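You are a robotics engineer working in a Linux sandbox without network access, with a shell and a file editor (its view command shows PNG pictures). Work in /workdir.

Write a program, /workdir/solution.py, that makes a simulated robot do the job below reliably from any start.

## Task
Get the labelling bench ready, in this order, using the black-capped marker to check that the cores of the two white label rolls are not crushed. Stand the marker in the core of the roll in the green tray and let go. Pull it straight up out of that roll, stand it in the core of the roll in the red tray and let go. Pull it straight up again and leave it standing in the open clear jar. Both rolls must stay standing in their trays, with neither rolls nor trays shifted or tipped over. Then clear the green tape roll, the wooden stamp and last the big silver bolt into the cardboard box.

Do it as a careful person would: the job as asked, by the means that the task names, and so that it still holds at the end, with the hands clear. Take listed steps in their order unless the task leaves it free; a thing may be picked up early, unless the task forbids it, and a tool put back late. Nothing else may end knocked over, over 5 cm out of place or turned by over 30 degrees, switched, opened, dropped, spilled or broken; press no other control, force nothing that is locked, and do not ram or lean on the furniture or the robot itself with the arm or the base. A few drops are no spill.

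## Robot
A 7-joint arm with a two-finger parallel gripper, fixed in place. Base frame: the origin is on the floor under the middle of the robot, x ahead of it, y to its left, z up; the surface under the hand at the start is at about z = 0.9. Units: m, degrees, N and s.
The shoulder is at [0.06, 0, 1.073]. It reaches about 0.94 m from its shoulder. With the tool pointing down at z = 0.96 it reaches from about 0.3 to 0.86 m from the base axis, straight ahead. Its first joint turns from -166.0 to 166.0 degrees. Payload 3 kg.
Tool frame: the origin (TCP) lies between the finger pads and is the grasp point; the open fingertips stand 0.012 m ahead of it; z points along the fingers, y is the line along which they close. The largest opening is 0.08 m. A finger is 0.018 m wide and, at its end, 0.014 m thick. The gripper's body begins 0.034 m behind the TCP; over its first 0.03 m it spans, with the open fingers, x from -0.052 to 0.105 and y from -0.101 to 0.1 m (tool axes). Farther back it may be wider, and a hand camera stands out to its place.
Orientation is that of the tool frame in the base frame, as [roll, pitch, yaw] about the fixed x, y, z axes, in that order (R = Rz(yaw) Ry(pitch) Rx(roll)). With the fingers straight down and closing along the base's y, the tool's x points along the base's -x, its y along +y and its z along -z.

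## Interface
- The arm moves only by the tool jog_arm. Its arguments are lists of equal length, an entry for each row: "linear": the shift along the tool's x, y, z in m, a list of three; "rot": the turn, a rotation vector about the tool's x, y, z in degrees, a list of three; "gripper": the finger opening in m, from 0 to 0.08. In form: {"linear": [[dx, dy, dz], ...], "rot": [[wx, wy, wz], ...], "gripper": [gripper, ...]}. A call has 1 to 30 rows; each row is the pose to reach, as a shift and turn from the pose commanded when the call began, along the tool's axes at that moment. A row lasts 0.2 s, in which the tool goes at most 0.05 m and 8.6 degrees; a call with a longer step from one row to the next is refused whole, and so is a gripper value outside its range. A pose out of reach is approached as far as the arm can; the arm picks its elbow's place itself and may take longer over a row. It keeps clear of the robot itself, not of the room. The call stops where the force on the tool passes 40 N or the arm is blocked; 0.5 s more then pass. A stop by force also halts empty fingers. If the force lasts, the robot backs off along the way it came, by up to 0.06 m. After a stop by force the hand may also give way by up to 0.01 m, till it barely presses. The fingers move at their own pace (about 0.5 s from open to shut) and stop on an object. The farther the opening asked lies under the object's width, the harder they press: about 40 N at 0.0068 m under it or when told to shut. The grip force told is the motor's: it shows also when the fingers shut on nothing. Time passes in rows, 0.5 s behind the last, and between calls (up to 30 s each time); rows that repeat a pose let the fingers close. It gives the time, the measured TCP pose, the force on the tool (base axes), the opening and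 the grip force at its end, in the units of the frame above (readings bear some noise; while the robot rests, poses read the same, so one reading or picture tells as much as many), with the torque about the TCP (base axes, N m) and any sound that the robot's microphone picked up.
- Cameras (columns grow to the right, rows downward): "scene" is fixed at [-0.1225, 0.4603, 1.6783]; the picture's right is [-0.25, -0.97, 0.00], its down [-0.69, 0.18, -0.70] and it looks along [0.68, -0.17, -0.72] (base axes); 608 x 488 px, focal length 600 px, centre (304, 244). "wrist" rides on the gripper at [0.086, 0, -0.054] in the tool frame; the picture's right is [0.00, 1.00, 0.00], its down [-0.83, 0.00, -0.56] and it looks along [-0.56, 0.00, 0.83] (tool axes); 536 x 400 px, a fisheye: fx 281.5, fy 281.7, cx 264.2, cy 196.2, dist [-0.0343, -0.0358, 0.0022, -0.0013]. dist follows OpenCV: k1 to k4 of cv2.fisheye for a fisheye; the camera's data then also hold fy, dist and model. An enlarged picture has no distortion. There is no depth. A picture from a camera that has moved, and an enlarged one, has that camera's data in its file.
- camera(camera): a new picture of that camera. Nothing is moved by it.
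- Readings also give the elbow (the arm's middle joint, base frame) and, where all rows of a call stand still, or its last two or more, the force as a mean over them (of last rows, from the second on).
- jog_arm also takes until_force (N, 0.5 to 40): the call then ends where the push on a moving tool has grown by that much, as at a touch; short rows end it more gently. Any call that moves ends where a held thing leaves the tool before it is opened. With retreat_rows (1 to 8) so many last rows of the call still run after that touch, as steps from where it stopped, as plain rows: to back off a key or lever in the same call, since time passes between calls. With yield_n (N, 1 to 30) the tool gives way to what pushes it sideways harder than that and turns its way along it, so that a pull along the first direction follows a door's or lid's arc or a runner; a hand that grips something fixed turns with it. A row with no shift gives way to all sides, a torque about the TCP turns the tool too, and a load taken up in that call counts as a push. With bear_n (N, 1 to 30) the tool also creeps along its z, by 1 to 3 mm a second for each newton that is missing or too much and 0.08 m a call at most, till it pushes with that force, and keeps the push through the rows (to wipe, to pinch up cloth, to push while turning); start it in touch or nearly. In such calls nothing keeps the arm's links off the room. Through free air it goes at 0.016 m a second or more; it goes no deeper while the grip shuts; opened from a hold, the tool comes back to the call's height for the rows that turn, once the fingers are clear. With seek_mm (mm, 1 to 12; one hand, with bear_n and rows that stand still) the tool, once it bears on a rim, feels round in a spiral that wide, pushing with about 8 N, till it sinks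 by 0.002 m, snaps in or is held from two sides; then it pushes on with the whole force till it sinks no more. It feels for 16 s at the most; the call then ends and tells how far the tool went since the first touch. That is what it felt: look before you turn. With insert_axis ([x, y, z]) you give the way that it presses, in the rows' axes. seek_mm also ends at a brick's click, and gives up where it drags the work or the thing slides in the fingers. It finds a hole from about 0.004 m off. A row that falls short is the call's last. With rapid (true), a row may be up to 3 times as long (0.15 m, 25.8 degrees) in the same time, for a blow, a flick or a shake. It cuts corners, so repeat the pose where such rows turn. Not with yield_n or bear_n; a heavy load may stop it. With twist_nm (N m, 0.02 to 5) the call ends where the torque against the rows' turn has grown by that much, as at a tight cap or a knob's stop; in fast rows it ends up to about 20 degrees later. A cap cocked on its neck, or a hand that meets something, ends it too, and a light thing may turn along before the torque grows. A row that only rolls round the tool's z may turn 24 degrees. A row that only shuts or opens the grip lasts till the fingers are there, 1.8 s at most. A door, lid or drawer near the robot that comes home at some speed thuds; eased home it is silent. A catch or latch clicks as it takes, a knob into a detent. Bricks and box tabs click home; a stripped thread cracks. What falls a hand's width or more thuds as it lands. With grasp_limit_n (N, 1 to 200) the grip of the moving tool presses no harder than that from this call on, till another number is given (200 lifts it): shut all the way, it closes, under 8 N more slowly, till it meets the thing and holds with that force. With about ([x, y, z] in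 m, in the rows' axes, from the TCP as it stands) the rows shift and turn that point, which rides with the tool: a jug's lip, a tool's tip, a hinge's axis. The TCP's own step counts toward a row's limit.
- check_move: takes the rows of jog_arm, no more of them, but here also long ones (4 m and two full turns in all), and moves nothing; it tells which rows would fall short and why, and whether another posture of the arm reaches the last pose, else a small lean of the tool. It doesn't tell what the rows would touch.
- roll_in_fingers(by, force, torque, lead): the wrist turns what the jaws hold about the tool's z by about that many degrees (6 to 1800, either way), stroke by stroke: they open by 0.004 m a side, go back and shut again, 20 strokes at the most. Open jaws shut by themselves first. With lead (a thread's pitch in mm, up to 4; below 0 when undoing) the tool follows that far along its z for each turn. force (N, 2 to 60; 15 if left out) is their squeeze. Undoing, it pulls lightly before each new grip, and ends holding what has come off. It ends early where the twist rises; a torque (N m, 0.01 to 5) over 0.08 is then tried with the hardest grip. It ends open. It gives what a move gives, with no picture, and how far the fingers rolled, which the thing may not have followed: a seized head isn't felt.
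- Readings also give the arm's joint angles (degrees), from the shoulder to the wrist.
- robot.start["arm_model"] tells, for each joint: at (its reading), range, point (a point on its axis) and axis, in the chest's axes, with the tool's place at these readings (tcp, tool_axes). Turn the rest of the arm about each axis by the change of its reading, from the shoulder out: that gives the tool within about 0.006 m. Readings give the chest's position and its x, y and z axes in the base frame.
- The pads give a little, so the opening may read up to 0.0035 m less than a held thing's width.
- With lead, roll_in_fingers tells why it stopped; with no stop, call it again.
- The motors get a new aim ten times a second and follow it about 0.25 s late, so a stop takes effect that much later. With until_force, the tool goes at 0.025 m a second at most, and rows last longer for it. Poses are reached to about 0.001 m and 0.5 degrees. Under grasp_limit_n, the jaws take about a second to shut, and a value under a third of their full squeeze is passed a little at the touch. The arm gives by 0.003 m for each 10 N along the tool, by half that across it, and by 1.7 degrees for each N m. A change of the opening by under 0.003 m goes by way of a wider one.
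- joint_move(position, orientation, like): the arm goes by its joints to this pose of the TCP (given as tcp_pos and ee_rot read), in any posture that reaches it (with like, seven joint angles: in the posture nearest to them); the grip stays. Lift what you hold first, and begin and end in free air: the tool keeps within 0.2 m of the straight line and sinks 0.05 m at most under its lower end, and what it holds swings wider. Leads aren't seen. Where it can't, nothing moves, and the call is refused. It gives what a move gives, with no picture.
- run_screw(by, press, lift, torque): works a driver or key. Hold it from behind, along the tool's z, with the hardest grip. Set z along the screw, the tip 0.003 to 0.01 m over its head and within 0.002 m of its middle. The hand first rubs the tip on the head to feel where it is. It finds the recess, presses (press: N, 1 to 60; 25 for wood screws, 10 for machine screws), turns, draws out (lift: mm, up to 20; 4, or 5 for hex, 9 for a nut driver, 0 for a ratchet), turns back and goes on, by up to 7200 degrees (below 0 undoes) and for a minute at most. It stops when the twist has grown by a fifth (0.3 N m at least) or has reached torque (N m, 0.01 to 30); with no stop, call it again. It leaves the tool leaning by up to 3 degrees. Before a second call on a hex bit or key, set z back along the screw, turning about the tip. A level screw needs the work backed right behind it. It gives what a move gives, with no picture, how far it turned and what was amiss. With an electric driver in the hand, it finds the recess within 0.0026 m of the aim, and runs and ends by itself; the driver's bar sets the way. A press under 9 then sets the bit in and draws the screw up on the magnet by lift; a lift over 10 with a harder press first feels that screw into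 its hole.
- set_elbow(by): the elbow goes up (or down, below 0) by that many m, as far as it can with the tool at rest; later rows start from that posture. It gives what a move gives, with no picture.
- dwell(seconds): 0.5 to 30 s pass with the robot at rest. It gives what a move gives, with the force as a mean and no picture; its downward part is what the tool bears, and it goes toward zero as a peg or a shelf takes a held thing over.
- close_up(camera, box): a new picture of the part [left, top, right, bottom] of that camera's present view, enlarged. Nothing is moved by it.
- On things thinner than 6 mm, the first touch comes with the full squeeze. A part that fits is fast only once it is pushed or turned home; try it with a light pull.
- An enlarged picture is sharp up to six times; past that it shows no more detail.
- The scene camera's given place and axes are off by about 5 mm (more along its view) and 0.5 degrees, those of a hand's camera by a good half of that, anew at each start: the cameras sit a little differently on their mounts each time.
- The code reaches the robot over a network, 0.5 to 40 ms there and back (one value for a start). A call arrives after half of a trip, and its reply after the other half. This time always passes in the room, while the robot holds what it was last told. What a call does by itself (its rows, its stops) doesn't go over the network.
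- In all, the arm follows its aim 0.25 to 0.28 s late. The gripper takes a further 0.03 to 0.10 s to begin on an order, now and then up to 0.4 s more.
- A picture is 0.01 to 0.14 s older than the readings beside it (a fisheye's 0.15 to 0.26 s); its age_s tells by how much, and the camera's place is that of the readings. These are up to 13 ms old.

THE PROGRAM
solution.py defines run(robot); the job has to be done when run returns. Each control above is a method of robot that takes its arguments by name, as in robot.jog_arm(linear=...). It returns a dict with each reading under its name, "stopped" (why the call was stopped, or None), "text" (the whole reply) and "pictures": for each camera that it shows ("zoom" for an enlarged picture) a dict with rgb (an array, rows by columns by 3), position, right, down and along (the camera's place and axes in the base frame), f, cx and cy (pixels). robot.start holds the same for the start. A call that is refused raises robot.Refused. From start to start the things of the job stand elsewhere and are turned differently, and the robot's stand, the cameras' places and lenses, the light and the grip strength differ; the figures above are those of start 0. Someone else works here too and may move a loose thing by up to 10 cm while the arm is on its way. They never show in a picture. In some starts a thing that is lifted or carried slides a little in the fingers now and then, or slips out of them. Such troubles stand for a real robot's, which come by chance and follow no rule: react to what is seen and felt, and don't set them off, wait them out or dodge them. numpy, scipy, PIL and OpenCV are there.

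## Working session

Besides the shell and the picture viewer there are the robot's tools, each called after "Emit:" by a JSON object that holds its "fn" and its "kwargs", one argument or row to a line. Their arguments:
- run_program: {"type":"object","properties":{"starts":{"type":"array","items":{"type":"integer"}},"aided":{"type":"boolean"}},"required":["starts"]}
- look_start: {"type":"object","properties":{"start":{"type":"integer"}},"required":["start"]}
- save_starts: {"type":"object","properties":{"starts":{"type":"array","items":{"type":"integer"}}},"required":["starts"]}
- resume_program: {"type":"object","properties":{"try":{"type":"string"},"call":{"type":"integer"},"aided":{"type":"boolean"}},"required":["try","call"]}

Start 0 reads:
clock: 0.0
tcp_pos: [0.4962, 0.1896, 1.2755]
ee_rot: [180.0, 0.0, -180.0]
contact_force: [0.0, 0.6, -0.4]
moment: [0.02, -0.03, 0.01]
gripper_width: 0.0801
gripper_force: 0.1
joint angles: [22.1, -14.0, 1.2, 103.9, 0.3, 90.0, 23.2]
elbow: [0.0639, 0.0062, 1.399]
chest position: [0.0002, -0.0001, 1.0731]
chest axes: [[1.0, 0.0, 0.0], [0.0, 1.0, 0.0], [0.0, 0.0, 1.0]]
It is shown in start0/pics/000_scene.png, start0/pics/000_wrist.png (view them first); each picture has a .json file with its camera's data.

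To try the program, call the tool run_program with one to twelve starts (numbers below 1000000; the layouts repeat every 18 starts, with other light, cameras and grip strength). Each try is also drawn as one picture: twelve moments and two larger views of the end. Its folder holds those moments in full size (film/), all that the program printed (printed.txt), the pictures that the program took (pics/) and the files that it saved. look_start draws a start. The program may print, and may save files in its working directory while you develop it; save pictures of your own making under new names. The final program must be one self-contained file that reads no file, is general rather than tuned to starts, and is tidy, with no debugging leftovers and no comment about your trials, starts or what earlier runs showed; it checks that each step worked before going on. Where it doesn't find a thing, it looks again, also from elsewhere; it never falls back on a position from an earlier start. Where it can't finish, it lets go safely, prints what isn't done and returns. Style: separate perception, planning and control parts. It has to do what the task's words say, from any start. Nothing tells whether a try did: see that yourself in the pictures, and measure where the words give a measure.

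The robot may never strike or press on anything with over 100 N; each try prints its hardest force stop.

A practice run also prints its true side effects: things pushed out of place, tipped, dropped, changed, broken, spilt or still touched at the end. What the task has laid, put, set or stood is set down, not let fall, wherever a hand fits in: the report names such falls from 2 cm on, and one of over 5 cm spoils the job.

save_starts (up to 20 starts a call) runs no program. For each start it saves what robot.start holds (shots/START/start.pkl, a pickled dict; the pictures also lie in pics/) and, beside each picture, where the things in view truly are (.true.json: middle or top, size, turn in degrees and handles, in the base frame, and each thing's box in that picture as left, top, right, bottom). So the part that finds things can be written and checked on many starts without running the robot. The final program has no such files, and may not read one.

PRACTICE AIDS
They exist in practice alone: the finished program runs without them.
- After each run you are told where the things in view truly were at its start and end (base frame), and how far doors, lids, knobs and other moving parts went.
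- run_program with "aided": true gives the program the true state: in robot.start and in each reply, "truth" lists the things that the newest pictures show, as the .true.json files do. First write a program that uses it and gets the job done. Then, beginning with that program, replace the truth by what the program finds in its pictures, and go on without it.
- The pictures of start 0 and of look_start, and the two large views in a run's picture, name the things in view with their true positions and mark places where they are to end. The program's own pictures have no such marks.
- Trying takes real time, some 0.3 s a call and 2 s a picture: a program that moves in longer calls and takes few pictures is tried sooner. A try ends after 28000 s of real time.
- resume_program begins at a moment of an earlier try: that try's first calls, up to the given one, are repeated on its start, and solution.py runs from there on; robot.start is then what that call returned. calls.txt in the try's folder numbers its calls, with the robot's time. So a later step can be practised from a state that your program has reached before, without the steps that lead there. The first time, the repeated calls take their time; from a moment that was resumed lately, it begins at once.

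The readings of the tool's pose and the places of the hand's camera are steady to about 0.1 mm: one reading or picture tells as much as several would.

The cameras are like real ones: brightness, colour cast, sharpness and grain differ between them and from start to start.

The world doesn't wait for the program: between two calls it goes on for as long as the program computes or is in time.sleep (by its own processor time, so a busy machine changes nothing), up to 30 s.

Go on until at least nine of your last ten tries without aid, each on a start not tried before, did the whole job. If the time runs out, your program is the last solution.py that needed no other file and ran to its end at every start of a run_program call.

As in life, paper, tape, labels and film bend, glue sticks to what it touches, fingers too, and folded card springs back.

```bash
cd /workdir; ls -laR . | head -50; cat start0/pics/*.json; nproc; python3 -c "import cv2, scipy, numpy; print(cv2.__version__, scipy.__version__, numpy.__version__)"; pip list 2>/dev/null
```

```text
.:
total 16
drwxr-xr-x  4 agent agent 4096 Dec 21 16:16 .
drwxr-xr-x 22 root  root  4096 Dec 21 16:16 ..
drwxr-xr-x  2 agent agent 4096 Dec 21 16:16 pics
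drwxr-xr-x  3 agent agent 4096 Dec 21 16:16 start0

./pics:
total 8
drwxr-xr-x 2 agent agent 4096 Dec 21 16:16 .
drwxr-xr-x 4 agent agent 4096 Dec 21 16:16 ..

./start0:
total 12
drwxr-xr-x 3 agent agent 4096 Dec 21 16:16 .
drwxr-xr-x 4 agent agent 4096 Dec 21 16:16 ..
drwxr-xr-x 2 agent agent 4096 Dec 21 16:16 pics

./start0/pics:
total 736
drwxr-xr-x 2 agent agent   4096 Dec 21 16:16 .
drwxr-xr-x 3 agent agent   4096 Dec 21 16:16 ..
-rw-r--r-- 1 agent agent    199 Jan  1  1970 000_scene.json
-rw-r--r-- 1 agent agent 446605 Jan  1  1970 000_scene.png
-rw-r--r-- 1 agent agent    274 Jan  1  1970 000_wrist.json
-rw-r--r-- 1 agent agent 285605 Jan  1  1970 000_wrist.png
{"position": [-0.1225, 0.4603, 1.6783], "right": [-0.248, -0.9688, 0.0], "down": [-0.6933, 0.1775, -0.6985], "along": [0.6767, -0.1732, -0.7156], "f": 600.0, "cx": 304.0, "cy": 244.0, "age_s": 0.067}{"position": [0.4097, 0.1894, 1.3309], "right": [-0.0001, 1.0, -0.001], "down": [0.8266, 0.0007, 0.5628], "along": [0.5628, -0.0007, -0.8266], "f": 281.5, "cx": 264.2, "cy": 196.2, "fy": 281.7, "dist": [-0.0343, -0.0358, 0.0022, -0.0013], "model": "fisheye", "age_s": 0.182}2
4.12.0 1.16.1 2.3.5
```

View /workdir/start0/pics/000_scene.png

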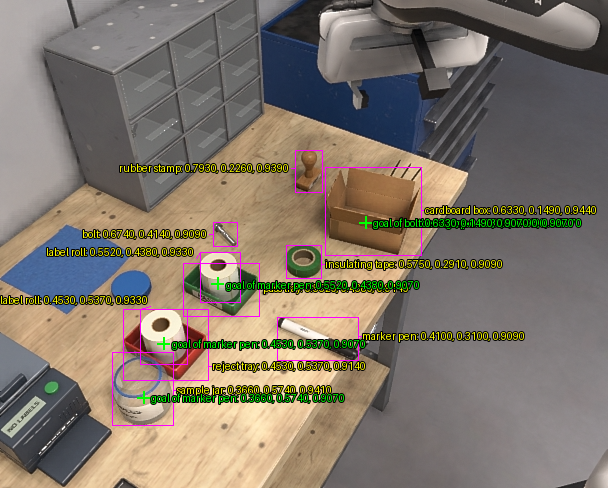

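View /workdir/start0/pics/000_wrist.png

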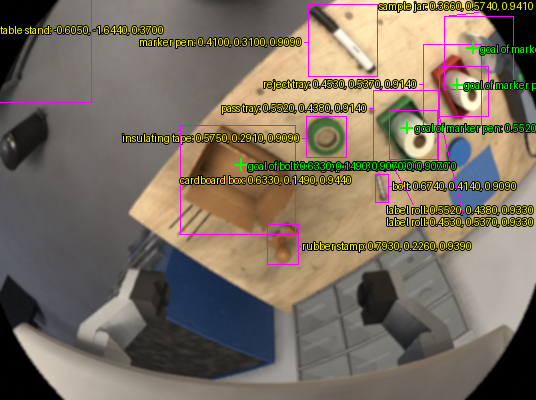

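Emit:
{"fn": "save_starts", "kwargs": {
  "starts": [0,1,2,3,4,5,6,7,8,9,10,11,12,13,14,15,16,17]
}}

```text
shots/0: start.pkl, pics/000_scene.true.json, pics/000_wrist.true.json
shots/1: start.pkl, pics/000_scene.true.json, pics/000_wrist.true.json
shots/2: start.pkl, pics/000_scene.true.json, pics/000_wrist.true.json
shots/3: start.pkl, pics/000_scene.true.json, pics/000_wrist.true.json
shots/4: start.pkl, pics/000_scene.true.json, pics/000_wrist.true.json
shots/5: start.pkl, pics/000_scene.true.json, pics/000_wrist.true.json
shots/6: start.pkl, pics/000_scene.true.json, pics/000_wrist.true.json
shots/7: start.pkl, pics/000_scene.true.json, pics/000_wrist.true.json
shots/8: start.pkl, pics/000_scene.true.json, pics/000_wrist.true.json
shots/9: start.pkl, pics/000_scene.true.json, pics/000_wrist.true.json
shots/10: start.pkl, pics/000_scene.true.json, pics/000_wrist.true.json
shots/11: start.pkl, pics/000_scene.true.json, pics/000_wrist.true.json
shots/12: start.pkl, pics/000_scene.true.json, pics/000_wrist.true.json
shots/13: start.pkl, pics/000_scene.true.json, pics/000_wrist.true.json
shots/14: start.pkl, pics/000_scene.true.json, pics/000_wrist.true.json
shots/15: start.pkl, pics/000_scene.true.json, pics/000_wrist.true.json
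shots/16: start.pkl, pics/000_scene.true.json, pics/000_wrist.true.json
shots/17: start.pkl, pics/000_scene.true.json, pics/000_wrist.true.json
```

```bash
cd /workdir; ls -R shots/0; cat shots/0/pics/000_scene.true.json; echo; python3 -c "
import pickle
d=pickle.load(open('shots/0/start.pkl','rb'))
for k,v in d.items():
    if k=='pictures':
        for c,p in v.items(): print(c,{a:(b.shape if hasattr(b,'shape') else b) for a,b in p.items()})
    else: print(k,':',v)
"
```

```text
shots/0:
pics
start.pkl

shots/0/pics:
000_scene.json
000_scene.png
000_scene.true.json
000_wrist.json
000_wrist.png
000_wrist.true.json
{"time_s": 0.0, "things": [{"name": "marker pen", "centre": [0.41, 0.31, 0.909], "size": [0.135, 0.02, 0.018], "yaw": -132.0, "tilt": 0, "foot_top_z": [0.9, 0.918], "box": [277, 317, 358, 360]}, {"name": "pass tray", "centre": [0.552, 0.438, 0.914], "size": [0.105, 0.075, 0.028], "yaw": -135.0, "tilt": 0, "foot_top_z": [0.9, 0.928], "box": [183, 263, 259, 316]}, {"name": "table stand", "centre": [-0.605, -1.644, 0.37], "size": [1.616, 1.126, 0.74], "yaw": -135.0, "tilt": 0, "foot_top_z": [0.0, 0.74]}, {"name": "reject tray", "centre": [0.453, 0.537, 0.914], "size": [0.105, 0.075, 0.028], "yaw": -135.0, "tilt": 0, "foot_top_z": [0.9, 0.928], "box": [123, 309, 208, 380]}, {"name": "sample jar", "centre": [0.366, 0.574, 0.941], "size": [0.076, 0.076, 0.083], "yaw": -135.0, "tilt": 0, "foot_top_z": [0.9, 0.983], "box": [112, 352, 173, 425]}, {"name": "insulating tape", "centre": [0.575, 0.291, 0.909], "size": [0.062, 0.062, 0.019], "yaw": -128.0, "tilt": 0, "foot_top_z": [0.9, 0.919], "box": [286, 245, 321, 278]}, {"name": "cardboard box", "centre": [0.633, 0.149, 0.944], "size": [0.151, 0.116, 0.088], "yaw": 57.0, "tilt": 0, "foot_top_z": [0.9, 0.988], "box":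 [325, 167, 421, 255]}, {"name": "rubber stamp", "centre": [0.793, 0.226, 0.939], "size": [0.062, 0.032, 0.078], "yaw": -44.0, "tilt": 0, "foot_top_z": [0.9, 0.978], "handles": [[0.793, 0.226, 0.961]], "box": [295, 150, 322, 192]}, {"name": "bolt", "centre": [0.674, 0.414, 0.909], "size": [0.058, 0.02, 0.017], "yaw": -155.0, "tilt": 0, "foot_top_z": [0.9, 0.917], "box": [213, 222, 237, 246]}, {"name": "label roll", "centre": [0.552, 0.438, 0.933], "size": [0.06, 0.057, 0.058], "yaw": -135.0, "tilt": 0, "foot_top_z": [0.904, 0.962], "box": [200, 252, 240, 302]}, {"name": "label roll", "centre": [0.453, 0.537, 0.933], "size": [0.06, 0.057, 0.058], "yaw": -135.0, "tilt": 0, "foot_top_z": [0.904, 0.962], "box": [140, 309, 187, 364]}]}
stopped : None
text : clock: 0.0
tcp_pos: [0.4962, 0.1896, 1.2755]
ee_rot: [180.0, 0.0, -180.0]
contact_force: [0.0, 0.6, -0.4]
moment: [0.02, -0.03, 0.01]
gripper_width: 0.0801
gripper_force: 0.1
joint angles: [22.1, -14.0, 1.2, 103.9, 0.3, 90.0, 23.2]
elbow: [0.0639, 0.0062, 1.399]
chest position: [0.0002, -0.0001, 1.0731]
chest axes: [[1.0, 0.0, 0.0], [0.0, 1.0, 0.0], [0.0, 0.0, 1.0]]
clock : 0.0
tcp_pos : [0.4962, 0.1896, 1.2755]
ee_rot : [180.0, 0.0, -180.0]
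contact_force : [0.0, 0.6, -0.4]
moment : [0.02, -0.03, 0.01]
gripper_width : 0.0801
gripper_force : 0.1
joint angles : [22.1, -14.0, 1.2, 103.9, 0.3, 90.0, 23.2]
elbow : [0.0639, 0.0062, 1.399]
chest position : [0.0002, -0.0001, 1.0731]
chest axes : [[1.0, 0.0, 0.0], [0.0, 1.0, 0.0], [0.0, 0.0, 1.0]]
scene {'position': (3,), 'right': (3,), 'down': (3,), 'along': (3,), 'f': 600.0, 'cx': 304.0, 'cy': 244.0, 'age_s': 0.067, 'rgb': (488, 608, 3)}
wrist {'position': (3,), 'right': (3,), 'down': (3,), 'along': (3,), 'f': 281.5, 'cx': 264.2, 'cy': 196.2, 'fy': 281.7, 'dist': (4,), 'model': 'fisheye', 'age_s': 0.182, 'rgb': (400, 536, 3)}
arm_model : {'at': [22.06, -13.99, 1.21, 103.93, 0.29, 90.05, 23.24], 'range': [[-164.0, 164.0], [-99.0, 99.0], [-164.0, 164.0], [6.0, 174.0], [-164.0, 164.0], [-33.0, 179.0], [-209.0, 119.0]], 'point': [[0.06, 0.0, 0.0], [0.06, 0.0, 0.0], [-0.0108, -0.0287, 0.3066], [0.0627, 0.003, 0.3266], [0.4154, 0.1549, 0.4094], [0.4154, 0.1549, 0.4094], [0.4962, 0.1896, 0.3024]], 'axis': [[0.0, 0.0, 1.0], [-0.3756, 0.9268, 0.0], [-0.224, -0.0908, 0.9704], [-0.3946, 0.9189, -0.0051], [0.9189, 0.3946, 0.0008], [-0.3946, 0.9189, -0.0001], [0.0, -0.0001, -1.0]], 'slides': [False, False, False, False, False, False, False], 'tcp': [0.4962, 0.1896, 0.2024], 'tool_axes': [[-1.0, 0.0, 0.0], [0.0, 1.0, -0.0001], [0.0, -0.0001, -1.0]]}
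```

```bash
cd /workdir; python3 -c "
import cv2, numpy as np
for g in range(3):
    ims=[cv2.imread(f'shots/{i}/pics/000_scene.png') for i in range(g*6,g*6+6)]
    for i,im in enumerate(ims): cv2.putText(im,str(g*6+i),(5,25),0,0.9,(0,255,255),2)
    print([im.shape for im in ims])
    cv2.imwrite(f'pics/m{g}.png',np.vstack([np.hstack(ims[:3]),np.hstack(ims[3:])]))
"
```

```text
[(488, 608, 3), (488, 608, 3), (488, 608, 3), (488, 608, 3), (488, 608, 3), (488, 608, 3)]
[(488, 608, 3), (488, 608, 3), (488, 608, 3), (488, 608, 3), (488, 608, 3), (488, 608, 3)]
[(488, 608, 3), (488, 608, 3), (488, 608, 3), (488, 608, 3), (488, 608, 3), (488, 608, 3)]
```

View /workdir/pics/m0.png

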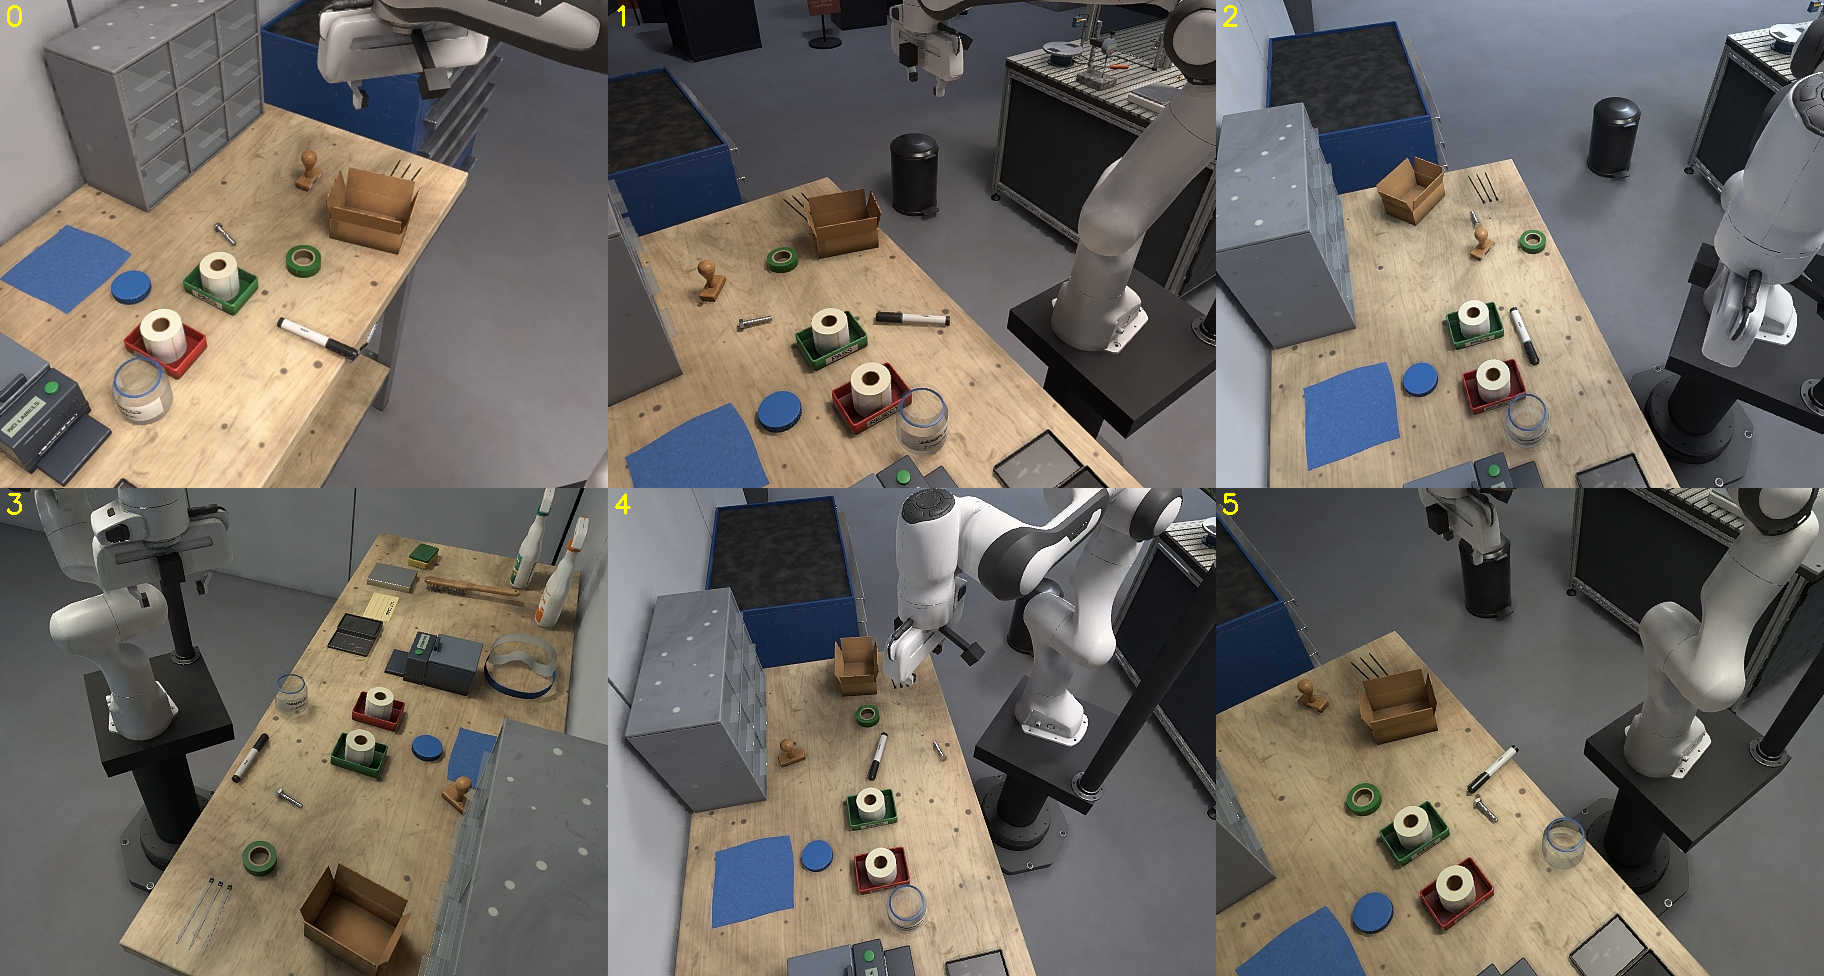

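View /workdir/pics/m1.png

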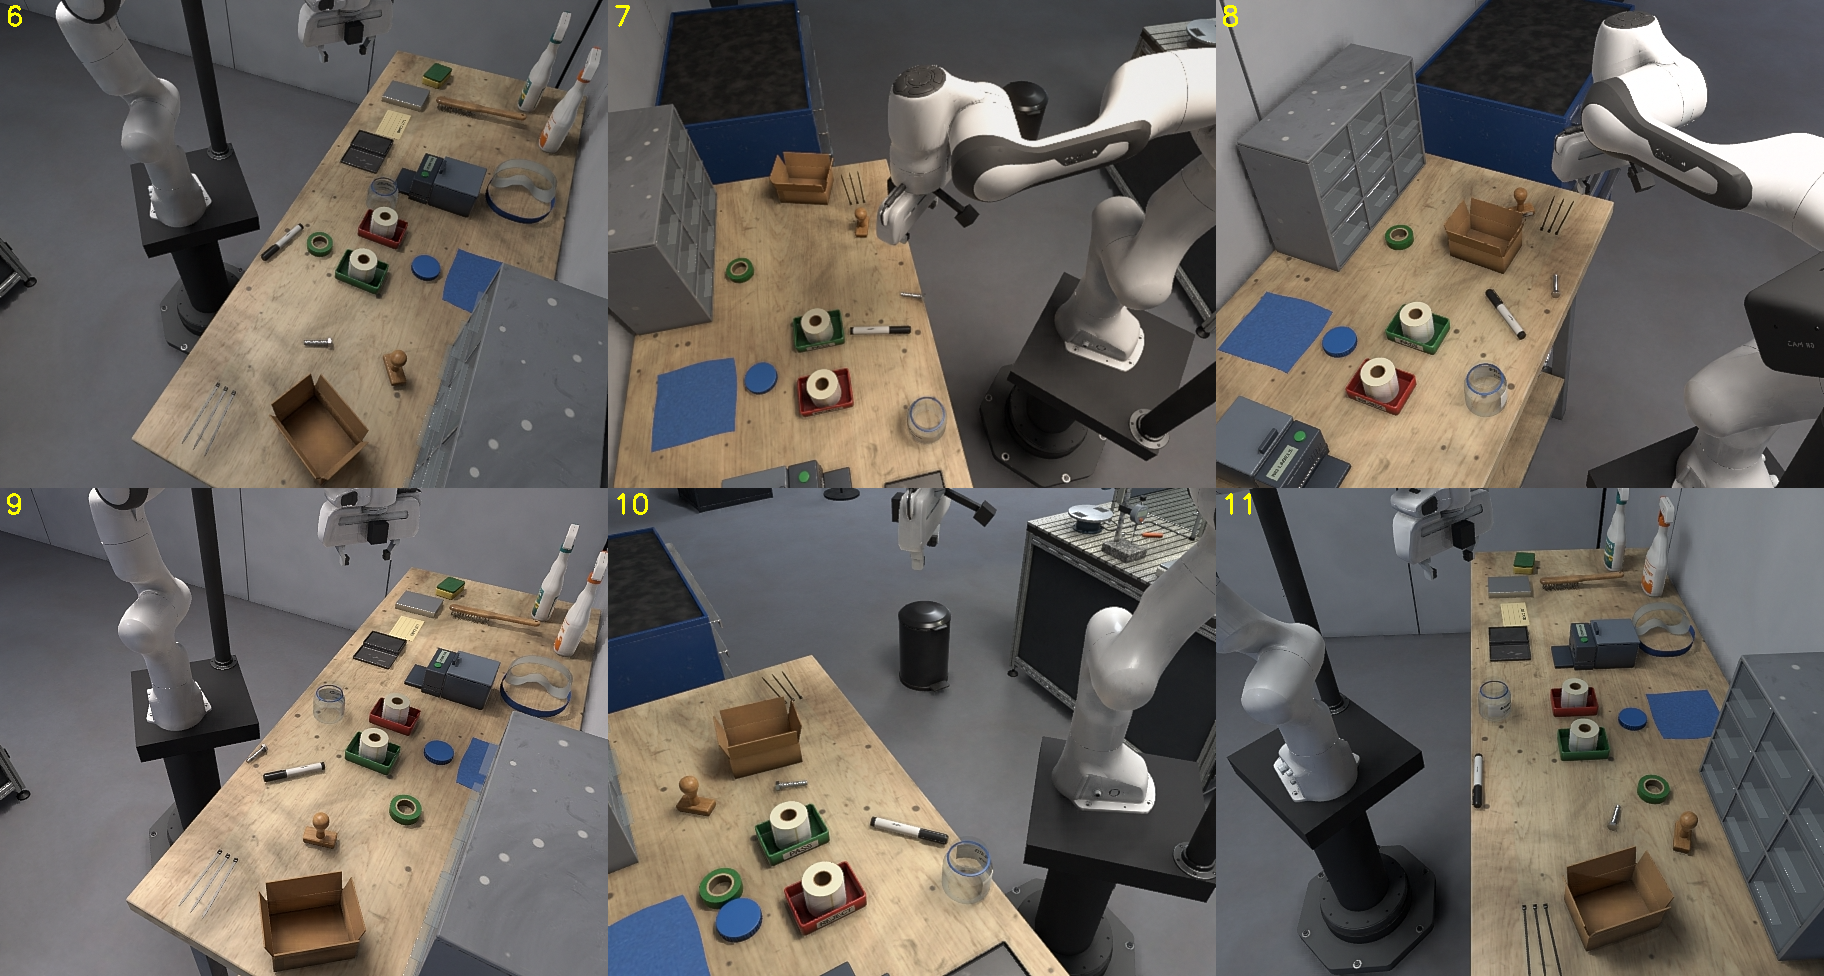

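View /workdir/pics/m2.png

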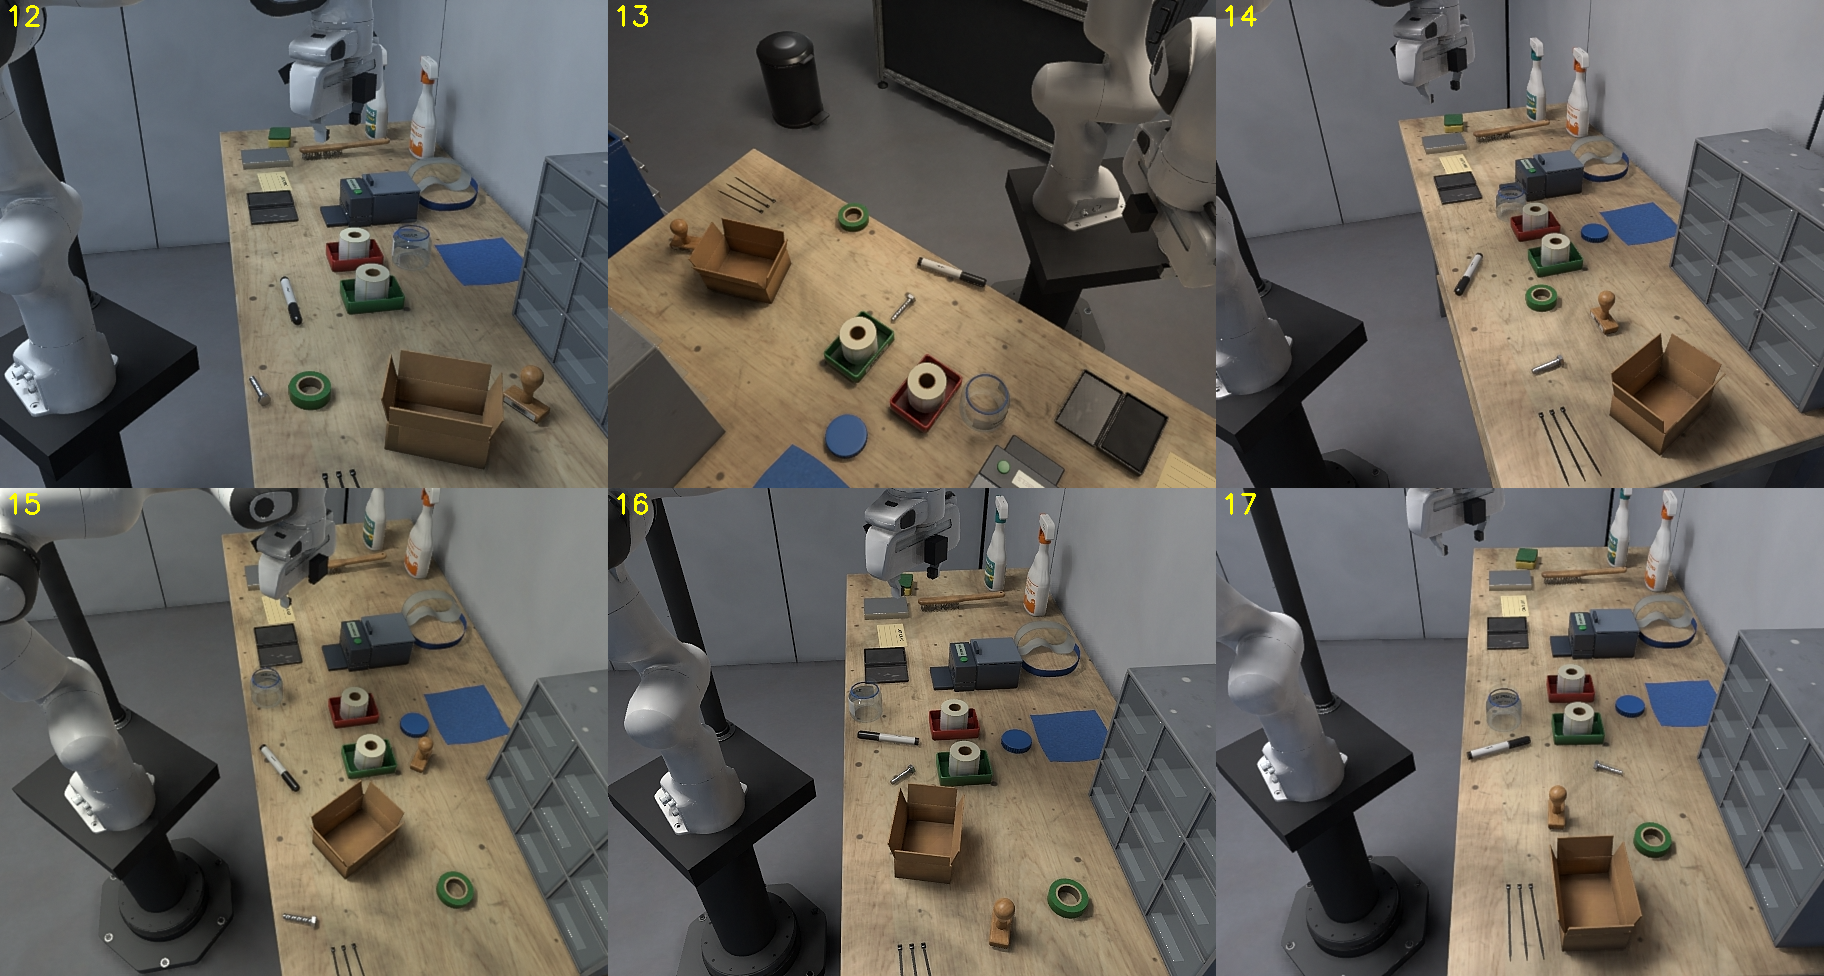

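```bash
cd /workdir; python3 -c "
import pickle, json
for i in range(18):
    d=pickle.load(open(f'shots/{i}/start.pkl','rb'))
    s=d['pictures']['scene']
    print('==',i,d['tcp_pos'],d['ee_rot'],d['chest position'],'cam',s['position'],s['along'],s['f'], d['pictures']['wrist']['f'])
    t=json.load(open(f'shots/{i}/pics/000_scene.true.json'))['things']
    print('; '.join(f\"{x['name'][:9]} {x['centre'][0]:.3f},{x['centre'][1]:.3f} y{x['yaw']:.0f}\" for x in t))
import collections
S=collections.defaultdict(set)
for i in range(18):
    for x in json.load(open(f'shots/{i}/pics/000_scene.true.json'))['things']: S[x['name']].add((tuple(x['size']),tuple(x['foot_top_z'])))
for k in S: print(k,S[k])
"
```

```text
== 0 [0.4962, 0.1896, 1.2755] [180.0, 0.0, -180.0] [0.0002, -0.0001, 1.0731] cam [-0.1225  0.4603  1.6783] [ 0.6767 -0.1732 -0.7156] 600.0 281.5
marker pe 0.410,0.310 y-132; pass tray 0.552,0.438 y-135; table sta -0.605,-1.644 y-135; reject tr 0.453,0.537 y-135; sample ja 0.366,0.574 y-135; insulatin 0.575,0.291 y-128; cardboard 0.633,0.149 y57; rubber st 0.793,0.226 y-44; bolt 0.674,0.414 y-155; label rol 0.552,0.438 y-135; label rol 0.453,0.537 y-135
== 1 [0.2217, -0.4002, 1.2047] [-180.0, 0.0, -180.0] [-0.0001, -0.0, 1.0731] cam [0.8092 0.4405 1.6017] [-0.4302 -0.6554 -0.6208] 516.4 281.5
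marker pe 0.452,-0.099 y-38; pass tray 0.600,-0.130 y180; table sta -1.690,-0.784 y180; reject tr 0.600,0.010 y180; sample ja 0.565,0.096 y180; insulatin 0.587,-0.385 y179; cardboard 0.443,-0.384 y-16; rubber st 0.733,-0.381 y52; bolt 0.694,-0.252 y165; label rol 0.600,-0.130 y180; label rol 0.600,0.010 y180; cable tie 0.445,-0.553 y-90; cable tie 0.466,-0.553 y-87; cable tie 0.487,-0.553 y-84
== 2 [0.1552, 0.4778, 1.2817] [180.0, 0.0, 180.0] [-0.0, 0.0001, 1.073] cam [0.2292 0.8685 1.7538] [ 0.2938 -0.6021 -0.7425] 478.0 281.5Traceback (most recent call last):
  File "<string>", line 8, in <module>
    print('; '.join(f"{x['name'][:9]} {x['centre'][0]:.3f},{x['centre'][1]:.3f} y{x['yaw']:.0f}" for x in t))
          ~~~~~~~~~^^^^^^^^^^^^^^^^^^^^^^^^^^^^^^^^^^^^^^^^^^^^^^^^^^^^^^^^^^^^^^^^^^^^^^^^^^^^^^^^^^^^^^^^^
  File "<string>", line 8, in <genexpr>
    print('; '.join(f"{x['name'][:9]} {x['centre'][0]:.3f},{x['centre'][1]:.3f} y{x['yaw']:.0f}" for x in t))
                                                                                  ~^^^^^^^
KeyError: 'yaw'
```

```bash
cd /workdir; python3 -c "
import pickle, json, numpy as np
import collections
S=collections.defaultdict(set)
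for i in range(18):
    d=pickle.load(open(f'shots/{i}/start.pkl','rb'))
    s=d['pictures']['scene']
    print('==',i,d['tcp_pos'],d['ee_rot'][2],'cam',s['position'],s['f'], d['pictures']['wrist']['f'])
    t={}
    for c in ('scene','wrist'):
        for x in json.load(open(f'shots/{i}/pics/000_{c}.true.json'))['things']:
            if 'centre' in x: t[(x['name'],tuple(x['centre']))]=x
            else: print(x)
    t=list(t.values())
    print('; '.join(f\"{x['name'][:6]} {x['centre'][0]:.3f},{x['centre'][1]:.3f} y{x.get('yaw',999):.0f}\" for x in t if x['name'][:5] not in ('table','cable','label')))
    for x in t: S[x['name']].add((tuple(x.get('size',())),tuple(x.get('foot_top_z',()))))
for k in S: print(k,S[k])
"
```

```text
== 0 [0.4962, 0.1896, 1.2755] -180.0 cam [-0.1225  0.4603  1.6783] 600.0 281.5
marker 0.410,0.310 y-132; pass t 0.552,0.438 y-135; reject 0.453,0.537 y-135; sample 0.366,0.574 y-135; insula 0.575,0.291 y-128; cardbo 0.633,0.149 y57; rubber 0.793,0.226 y-44; bolt 0.674,0.414 y-155
== 1 [0.2217, -0.4002, 1.2047] -180.0 cam [0.8092 0.4405 1.6017] 516.4 281.5
marker 0.452,-0.099 y-38; pass t 0.600,-0.130 y180; reject 0.600,0.010 y180; sample 0.565,0.096 y180; insula 0.587,-0.385 y179; cardbo 0.443,-0.384 y-16; rubber 0.733,-0.381 y52; bolt 0.694,-0.252 y165
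== 2 [0.1552, 0.4778, 1.2817] 180.0 cam [0.2292 0.8685 1.7538] 478.0 281.5
marker 0.453,0.412 y137; pass t 0.552,0.438 y-135; reject 0.453,0.537 y-135; sample 0.366,0.574 y-135; insula 0.547,0.171 y-142; cardbo 0.880,0.180 y-92; rubber 0.644,0.245 y-95; bolt 0.711,0.164 y-44; ink pa 0.170,0.622 y-135; print  0.370,0.684 y999
== 3 [0.3798, 0.1087, 1.3043] 180.0 cam [1.1288 0.0261 1.7692] 522.8 281.5
marker 0.429,0.192 y132; pass t 0.516,0.403 y-135; reject 0.417,0.502 y-135; sample 0.308,0.332 y95; insula 0.661,0.128 y-164; cardbo 0.844,0.225 y-145; rubber 0.694,0.532 y-166; bolt 0.561,0.227 y32
== 4 [0.2124, 0.441, 1.2418] -180.0 cam [-0.0746  0.9261  1.7919] 429.6 281.5
marker 0.310,0.489 y112; pass t 0.233,0.615 y-135; reject 0.134,0.714 y-135; sample 0.048,0.751 y-135; insula 0.406,0.402 y5; cardbo 0.513,0.299 y128; rubber 0.484,0.608 y58; bolt 0.192,0.391 y-36
== 5 [0.3298, -0.3557, 1.2361] -180.0 cam [0.7505 0.3639 1.7717] 509.8 281.5
marker 0.454,-0.110 y12; pass t 0.650,-0.080 y-180; reject 0.650,0.060 y-180; sample 0.454,0.106 y1; insula 0.691,-0.203 y75; cardbo 0.532,-0.331 y-20; rubber 0.667,-0.492 y118; bolt 0.519,-0.041 y96
== 6 [0.2, 0.4419, 1.2433] 180.0 cam [1.0564 0.0552 1.7624] 447.4 281.5
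marker 0.407,0.223 y-60; pass t 0.552,0.368 y-135; reject 0.453,0.467 y-135; sample 0.366,0.503 y-135; insula 0.444,0.305 y14; cardbo 0.853,0.151 y20; rubber 0.785,0.338 y172; bolt 0.681,0.214 y-112; print  0.370,0.613 y999; ink pa 0.170,0.552 y-135; printe 0.404,0.691 y999; lot ca 0.074,0.682 y-43
== 7 [0.4087, 0.2615, 1.2165] 180.0 cam [0.1181 0.7148 1.8684] 473.4 281.5
marker 0.439,0.363 y-146; pass t 0.551,0.439 y-135; reject 0.452,0.537 y-135; sample 0.249,0.477 y154; insula 0.816,0.416 y-69; cardbo 0.855,0.122 y29; rubber 0.648,0.147 y120; bolt 0.428,0.248 y21
== 8 [0.3987, 0.0974, 1.2453] 180.0 cam [-0.342   0.5767  1.9617] 670.4 281.5
marker 0.456,0.265 y9; pass t 0.481,0.438 y-135; reject 0.382,0.537 y-135; sample 0.291,0.370 y19; insula 0.747,0.402 y43; cardbo 0.641,0.236 y-138; rubber 0.721,0.120 y-94; bolt 0.484,0.141 y-25
== 9 [0.3054, 0.437, 1.271] 180.0 cam [1.1914 0.035  1.69  ] 482.2 281.5
marker 0.516,0.222 y-90; pass t 0.516,0.403 y-135; reject 0.417,0.502 y-135; sample 0.352,0.356 y-152; insula 0.677,0.407 y-163; cardbo 0.861,0.150 y-97; rubber 0.692,0.223 y-121; bolt 0.441,0.156 y-59; print  0.334,0.649 y999; printe 0.369,0.726 y999; ink pa 0.134,0.587 y-135; jar li 0.551,0.550 y49
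== 10 [0.4127, 0.0997, 1.2846] -180.0 cam [0.2005 0.9721 1.653 ] 564.0 281.5
marker 0.366,0.378 y177; pass t 0.552,0.438 y-135; reject 0.453,0.537 y-135; sample 0.254,0.450 y-49; insula 0.615,0.562 y112; cardbo 0.693,0.260 y-144; rubber 0.745,0.420 y3; bolt 0.605,0.327 y-153
== 11 [0.2935, 0.2606, 1.2889] 180.0 cam [ 0.9755 -0.3295  1.7248] 520.6 281.5
marker 0.448,0.145 y-47; pass t 0.552,0.368 y-135; reject 0.453,0.467 y-135; sample 0.325,0.329 y105; insula 0.732,0.361 y149; cardbo 0.814,0.088 y59; rubber 0.832,0.298 y115; bolt 0.712,0.255 y109
== 12 [0.4336, 0.32, 1.2397] -180.0 cam [ 0.9052 -0.4201  1.5327] 590.5 281.5
marker 0.366,0.274 y-42; pass t 0.481,0.368 y-135; reject 0.382,0.467 y-135; sample 0.477,0.532 y-127; insula 0.529,0.107 y-55; cardbo 0.712,0.151 y-159; rubber 0.796,0.266 y-16; bolt 0.464,0.066 y149; print  0.299,0.613 y999; top le 0.807,0.480 y999; jar li 0.435,0.603 y161
== 13 [0.1834, 0.4535, 1.1994] -180.0 cam [0.5621 0.834  1.7683] 551.6 281.5
marker 0.402,0.274 y149; pass t 0.587,0.403 y-135; reject 0.488,0.502 y-135; sample 0.402,0.539 y-135; insula 0.573,0.112 y-56; cardbo 0.780,0.218 y156; rubber 0.901,0.129 y161; bolt 0.504,0.336 y42; ink pa 0.205,0.587 y-135; print  0.405,0.649 y999; lot ca 0.110,0.718 y-43; printe 0.440,0.726 y999
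== 14 [0.3044, 0.4161, 1.255] 180.0 cam [ 0.9076 -0.3895  1.572 ] 507.9 281.5
marker 0.409,0.313 y-76; pass t 0.552,0.438 y-135; reject 0.453,0.537 y-135; sample 0.366,0.574 y-135; insula 0.581,0.313 y-66; cardbo 0.860,0.167 y70; rubber 0.713,0.313 y-42; bolt 0.666,0.163 y-128; print  0.370,0.684 y999; ink pa 0.170,0.622 y-135
== 15 [0.2784, 0.4134, 1.1996] 180.0 cam [ 0.7615 -0.2736  1.7971] 506.4 281.5
marker 0.371,0.206 y-20; pass t 0.516,0.332 y-135; reject 0.417,0.431 y-135; sample 0.222,0.358 y-165; insula 0.788,0.175 y-101; cardbo 0.588,0.156 y-106; rubber 0.607,0.401 y-83; bolt 0.590,-0.027 y-157; print  0.334,0.578 y999; printe 0.369,0.656 y999; ink pa 0.134,0.516 y-135; jar li 0.551,0.480 y49
== 16 [0.3881, 0.3313, 1.2829] -180.0 cam [ 0.9396 -0.3332  1.6833] 539.3 281.5
marker 0.332,0.308 y-150; pass t 0.516,0.332 y-135; reject 0.417,0.431 y-135; sample 0.228,0.346 y-81; insula 0.820,0.201 y77; cardbo 0.581,0.134 y122; rubber 0.765,0.088 y118; bolt 0.429,0.241 y-99; print  0.334,0.578 y999; jar li 0.551,0.480 y49; printe 0.369,0.656 y999
== 17 [0.2657, 0.3328, 1.2687] -180.0 cam [ 0.9912 -0.2993  1.6572] 524.9 281.5
marker 0.433,0.252 y64; pass t 0.516,0.403 y-135; reject 0.417,0.502 y-135; sample 0.375,0.325 y-138; insula 0.786,0.267 y25; cardbo 0.781,0.091 y-44; rubber 0.628,0.199 y129; bolt 0.630,0.357 y21; print  0.334,0.649 y999
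marker pen {((0.135, 0.02, 0.018), (0.9, 0.918))}
pass tray {((0.105, 0.075, 0.028), (0.9, 0.928))}
table stand {((1.616, 1.126, 0.74), (0.0, 0.74))}
reject tray {((0.105, 0.075, 0.028), (0.9, 0.928))}
sample jar {((0.076, 0.076, 0.083), (0.9, 0.983))}
insulating tape {((0.062, 0.062, 0.019), (0.9, 0.919))}
cardboard box {((0.151, 0.116, 0.088), (0.9, 0.988))}
rubber stamp {((0.062, 0.032, 0.078), (0.9, 0.978))}
bolt {((0.058, 0.02, 0.017), (0.9, 0.917))}
label roll {((0.06, 0.057, 0.058), (0.904, 0.962))}
cable tie {((0.124, 0.007, 0.005), (0.9, 0.905))}
ink pad {((0.11, 0.144, 0.016), (0.9, 0.916))}
print button {((), ())}
label printer {((0.11, 0.21, 0.075), (0.9, 0.975))}
printer lid {((), ())}
lot card {((0.127, 0.076, 0.0), (0.9, 0.9))}
jar lid {((0.065, 0.064, 0.015), (0.9, 0.915))}
top left fixings cabinet drawer {((), ())}
```

```bash
mkdir -p /workdir/dev; cd /workdir; cat > dev/base.py <<'EOF'
import numpy as np, cv2, pickle, time
from scipy.spatial.transform import Rotation as Rot

def pose_of(r):
    return np.array(r['tcp_pos'],float), Rot.from_euler('xyz', r['ee_rot'], degrees=True).as_matrix()
def down(yaw, lean=0.0):
    """tool x points along yaw (deg); lean>0 tips z toward +x (camera side up)"""
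    a=np.radians(yaw); x=np.array([np.cos(a),np.sin(a),0]); z=np.array([0,0,-1.0]); y=np.cross(z,x)
    return np.column_stack([x,y,z])@Rot.from_euler('y',lean,degrees=True).as_matrix()
class Arm:
    def __init__(s,robot):
        s.robot=robot; s.r=robot.start; s.grip=0.08
    @property
    def pose(s): return pose_of(s.r)
    def move(s,p,R=None,grip=None,step=0.04,turn=7.0,**kw):
        p0,R0=s.pose
        R=R0 if R is None else R
        if grip is not None: s.grip=grip
        d=R0.T@(np.array(p)-p0); w=Rot.from_matrix(R0.T@R).as_rotvec(degrees=True)
        n=int(max(1,np.ceil(np.linalg.norm(d)/step),np.ceil(np.linalg.norm(w)/turn)))
        if n>30:
            s.move(p0+(np.array(p)-p0)/2,R0@Rot.from_rotvec(w/2,degrees=True).as_matrix(),None,step,turn,**kw)
            return s.move(p,R,None,step,turn,**kw)
        t=np.arange(1,n+1)[:,None]/n
        s.r=s.robot.jog_arm(linear=(t*d).tolist(),rot=(t*w).tolist(),gripper=[s.grip]*n,**kw)
        return s.r
EOF
cat dev/base.py > solution.py; cat >> solution.py <<'EOF'
def run(robot):
    a=Arm(robot)
    T={}
    for x in robot.start['truth']: T.setdefault(x['name'],x)
    print(robot.start['truth'][0])
    z=robot.close_up(camera='scene',box=[300,0,500,130]); print(z['text'], {k:v for k,v in z['pictures']['zoom'].items() if k!='rgb'})
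    for name,h in (('marker pen',1.02),('pass tray',1.06),('sample jar',1.08),('bolt',1.02),('cardboard box',1.12)):
        c=np.array(T[name]['centre'])
        R=down(200)
        t=time.time()
        a.move([*a.pose[0][:2],1.15])
        a.move([c[0],c[1],1.15],R)
        r=a.move([c[0],c[1],h],R)
        print(name,time.time()-t,r['text'],list(r.get('pictures',{}).keys()))
        r=robot.camera(camera='wrist'); print(r['text'])
        z=robot.close_up(camera='wrist',box=[150,40,400,240]); print({k:v for k,v in z['pictures']['zoom'].items() if k!='rgb'}, z['pictures']['zoom']['rgb'].shape)
    a.move([0.5,0.35,1.15])
    for yaw in (165,255):
        a.move([0.5,0.35,1.1],down(yaw))
        robot.camera(camera='scene')
EOF
```

```text
(no output)
```

Emit:
{"fn": "run_program", "kwargs": {
  "starts": [0],
  "aided": true
}}

```text
start 0: the program ran to its end; ended at 28 s after 31 calls; force stops 0; side effects: none; picture: runs/002_start0/film.png
truly, at the start (base frame, m): marker pen middle [0.41, 0.31, 0.909], turned -132.0 degrees; pass tray middle [0.552, 0.438, 0.914], turned -135.0 degrees; table stand middle [-0.605, -1.644, 0.37], turned -135.0 degrees; reject tray middle [0.453, 0.537, 0.914], turned -135.0 degrees; sample jar middle [0.366, 0.574, 0.941], turned -135.0 degrees; insulating tape middle [0.575, 0.291, 0.909], turned -128.0 degrees; cardboard box middle [0.633, 0.149, 0.944], turned 57.0 degrees; rubber stamp middle [0.793, 0.226, 0.939], turned -44.0 degrees; bolt middle [0.674, 0.414, 0.909], turned -155.0 degrees; label roll middle [0.552, 0.438, 0.933], turned -135.0 degrees; label roll middle [0.453, 0.537, 0.933], turned -135.0 degrees
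truly, at the end (base frame, m): marker pen middle [0.41, 0.31, 0.909], turned -132.0 degrees; pass tray middle [0.552, 0.438, 0.914], turned -135.0 degrees; reject tray middle [0.453, 0.537, 0.914], turned -135.0 degrees; sample jar middle [0.366, 0.574, 0.941], turned -135.0 degrees; insulating tape middle [0.575, 0.291, 0.909], turned -128.0 degrees; cardboard box middle [0.633, 0.149, 0.944], turned 57.0 degrees; rubber stamp middle [0.793, 0.226, 0.939], turned -44.0 degrees; bolt middle [0.674, 0.414, 0.909], turned -155.0 degrees; label roll middle [0.552, 0.438, 0.933], turned -135.0 degrees; label roll middle [0.453, 0.537, 0.933], turned -135.0 degrees; jar lid middle [0.587, 0.586, 0.907], turned 49.0 degrees; right workbench drawer middle [0.589, 0.335, 0.778], slid to 0.0 (shut 0.0, open 0.415); print button middle [0.37, 0.684, 0.976], slid to -0.0 (shut 0.0, open 0.002); top left fixings cabinet drawer middle [0.877, 0.551, 1.132], slid to 0.0 (shut 0.0, open 0.125); cable tie middle [0.771, 0.06, 0.902], turned -39.0 degrees; cable tie middle [0.756, 0.045, 0.902], turned -42.0 degrees
truly, parts that move: right workbench drawer slides from 0 (shut) to 415 (open) mm: 0 at the start, 0 to 0 on the way, 0 at the end; print button slides from 0 (shut) to 2 (open) mm: -0 at the start, -0 to -0 on the way, -0 at the end; top left fixings cabinet drawer slides from 0 (shut) to 125 (open) mm: 0 at the start, 0 to 0 on the way, 0 at the end; middle left fixings cabinet drawer slides from 0 (shut) to 125 (open) mm: 0 at the start, 0 to 0 on the way, 0 at the end; printer lid turns from 0 (shut) to 105 (open) degrees: -0 at the start, -0 to -0 on the way, -0 at the end; top middle fixings cabinet drawer slides from 0 (shut) to 125 (open) mm: 0 at the start, 0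 to 0 on the way, 0 at the end; middle middle fixings cabinet drawer slides from 0 (shut) to 125 (open) mm: 0 at the start, 0 to 0 on the way, 0 at the end; bottom left fixings cabinet drawer slides from 0 (shut) to 125 (open) mm: 0 at the start, 0 to 0 on the way, 0 at the end
2, 1.0731]
chest axes: [[1.0, 0.0, 0.0001], [0.0, 1.0, 0.0001], [-0.0001, -0.0001, 1.0]] []
taken
{'position': array([0.469 , 0.409 , 1.1121]), 'right': array([-0.3418,  0.9398,  0.0016]), 'down': array([0.7749, 0.2809, 0.5662]), 'along': array([ 0.5317,  0.1947, -0.8242]), 'f': 476.5, 'cx': 239.3, 'cy': 397.1, 'age_s': 0.183} (536, 536, 3)
sample jar 1.7879221439361572 clock: 12.3
tcp_pos: [0.3659, 0.5738, 1.0804]
ee_rot: [179.7, -0.1, -160.2]
contact_force: [0.9, -0.2, -0.2]
moment: [0.01, -0.02, 0.01]
gripper_width: 0.0801
gripper_force: 0.0
joint angles: [44.1, 18.5, 20.6, 93.7, -6.6, 68.9, 46.2]
elbow: [0.1652, 0.1433, 1.3463]
joints allow a turn about the tool's z of: [70.0, -280.0]
chest position: [0.0002, 0.0, 1.0731]
chest axes: [[1.0, 0.0, 0.0], [0.0, 1.0, -0.0001], [0.0, 0.0001, 1.0]] []
taken
{'position': array([0.2843, 0.5437, 1.1359]), 'right': array([-0.3396,  0.9405,  0.0044]), 'down': array([0.7793, 0.2787, 0.5613]), 'along': array([ 0.5267,  0.194 , -0.8276]), 'f': 476.5, 'cx': 239.3, 'cy': 397.1, 'age_s': 0.173} (536, 536, 3)
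bolt 1.9563004970550537 clock: 17.1
tcp_pos: [0.6749, 0.4119, 1.0208]
ee_rot: [180.0, -0.1, -160.2]
contact_force: [-0.5, 0.4, 0.2]
moment: [0.0, -0.02, 0.03]
gripper_width: 0.0801
gripper_force: 0.0
joint angles: [26.2, 39.1, 11.2, 69.3, -7.4, 72.3, 17.5]
elbow: [0.2902, 0.1327, 1.2656]
joints allow a turn about the tool's z of: [110.0, -240.0]
chest position: [0.0001, -0.0001, 1.0731]
chest axes: [[1.0, 0.0, 0.0001], [0.0, 1.0, 0.0], [-0.0001, 0.0, 1.0]] []
taken
{'position': array([0.5936, 0.3823, 1.0763]), 'right': array([-0.3389,  0.9409, -0.0013]), 'down': array([0.7784, 0.2811, 0.5613]), 'along': array([ 0.5285,  0.1892, -0.8276]), 'f': 476.5, 'cx': 239.3, 'cy': 397.1, 'age_s': 0.193} (536, 536, 3)
cardboard box 1.7458412647247314 clock: 21.3
tcp_pos: [0.6343, 0.1501, 1.1196]
ee_rot: [-179.8, 0.3, -159.7]
contact_force: [-0.1, -0.4, -0.6]
moment: [-0.03, -0.06, 0.01]
gripper_width: 0.0801
gripper_force: 0.0
joint angles: [9.0, 6.1, 5.9, 103.7, -0.9, 69.9, -5.1]
elbow: [0.1716, 0.0269, 1.3773]
joints allow a turn about the tool's z of: [120.0, -200.0]
chest position: [-0.0, -0.0001, 1.0731]
chest axes: [[1.0, 0.0, 0.0002], [0.0, 1.0, 0.0], [-0.0002, 0.0, 1.0]] []
taken
{'position': array([0.5532, 0.1201, 1.174 ]), 'right': array([-0.3468,  0.9379, -0.0045]), 'down': array([0.7736, 0.2888, 0.564 ]), 'along': array([ 0.5303,  0.1922, -0.8258]), 'f': 476.5, 'cx': 239.3, 'cy': 397.1, 'age_s': 0.189} (536, 536, 3)
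```

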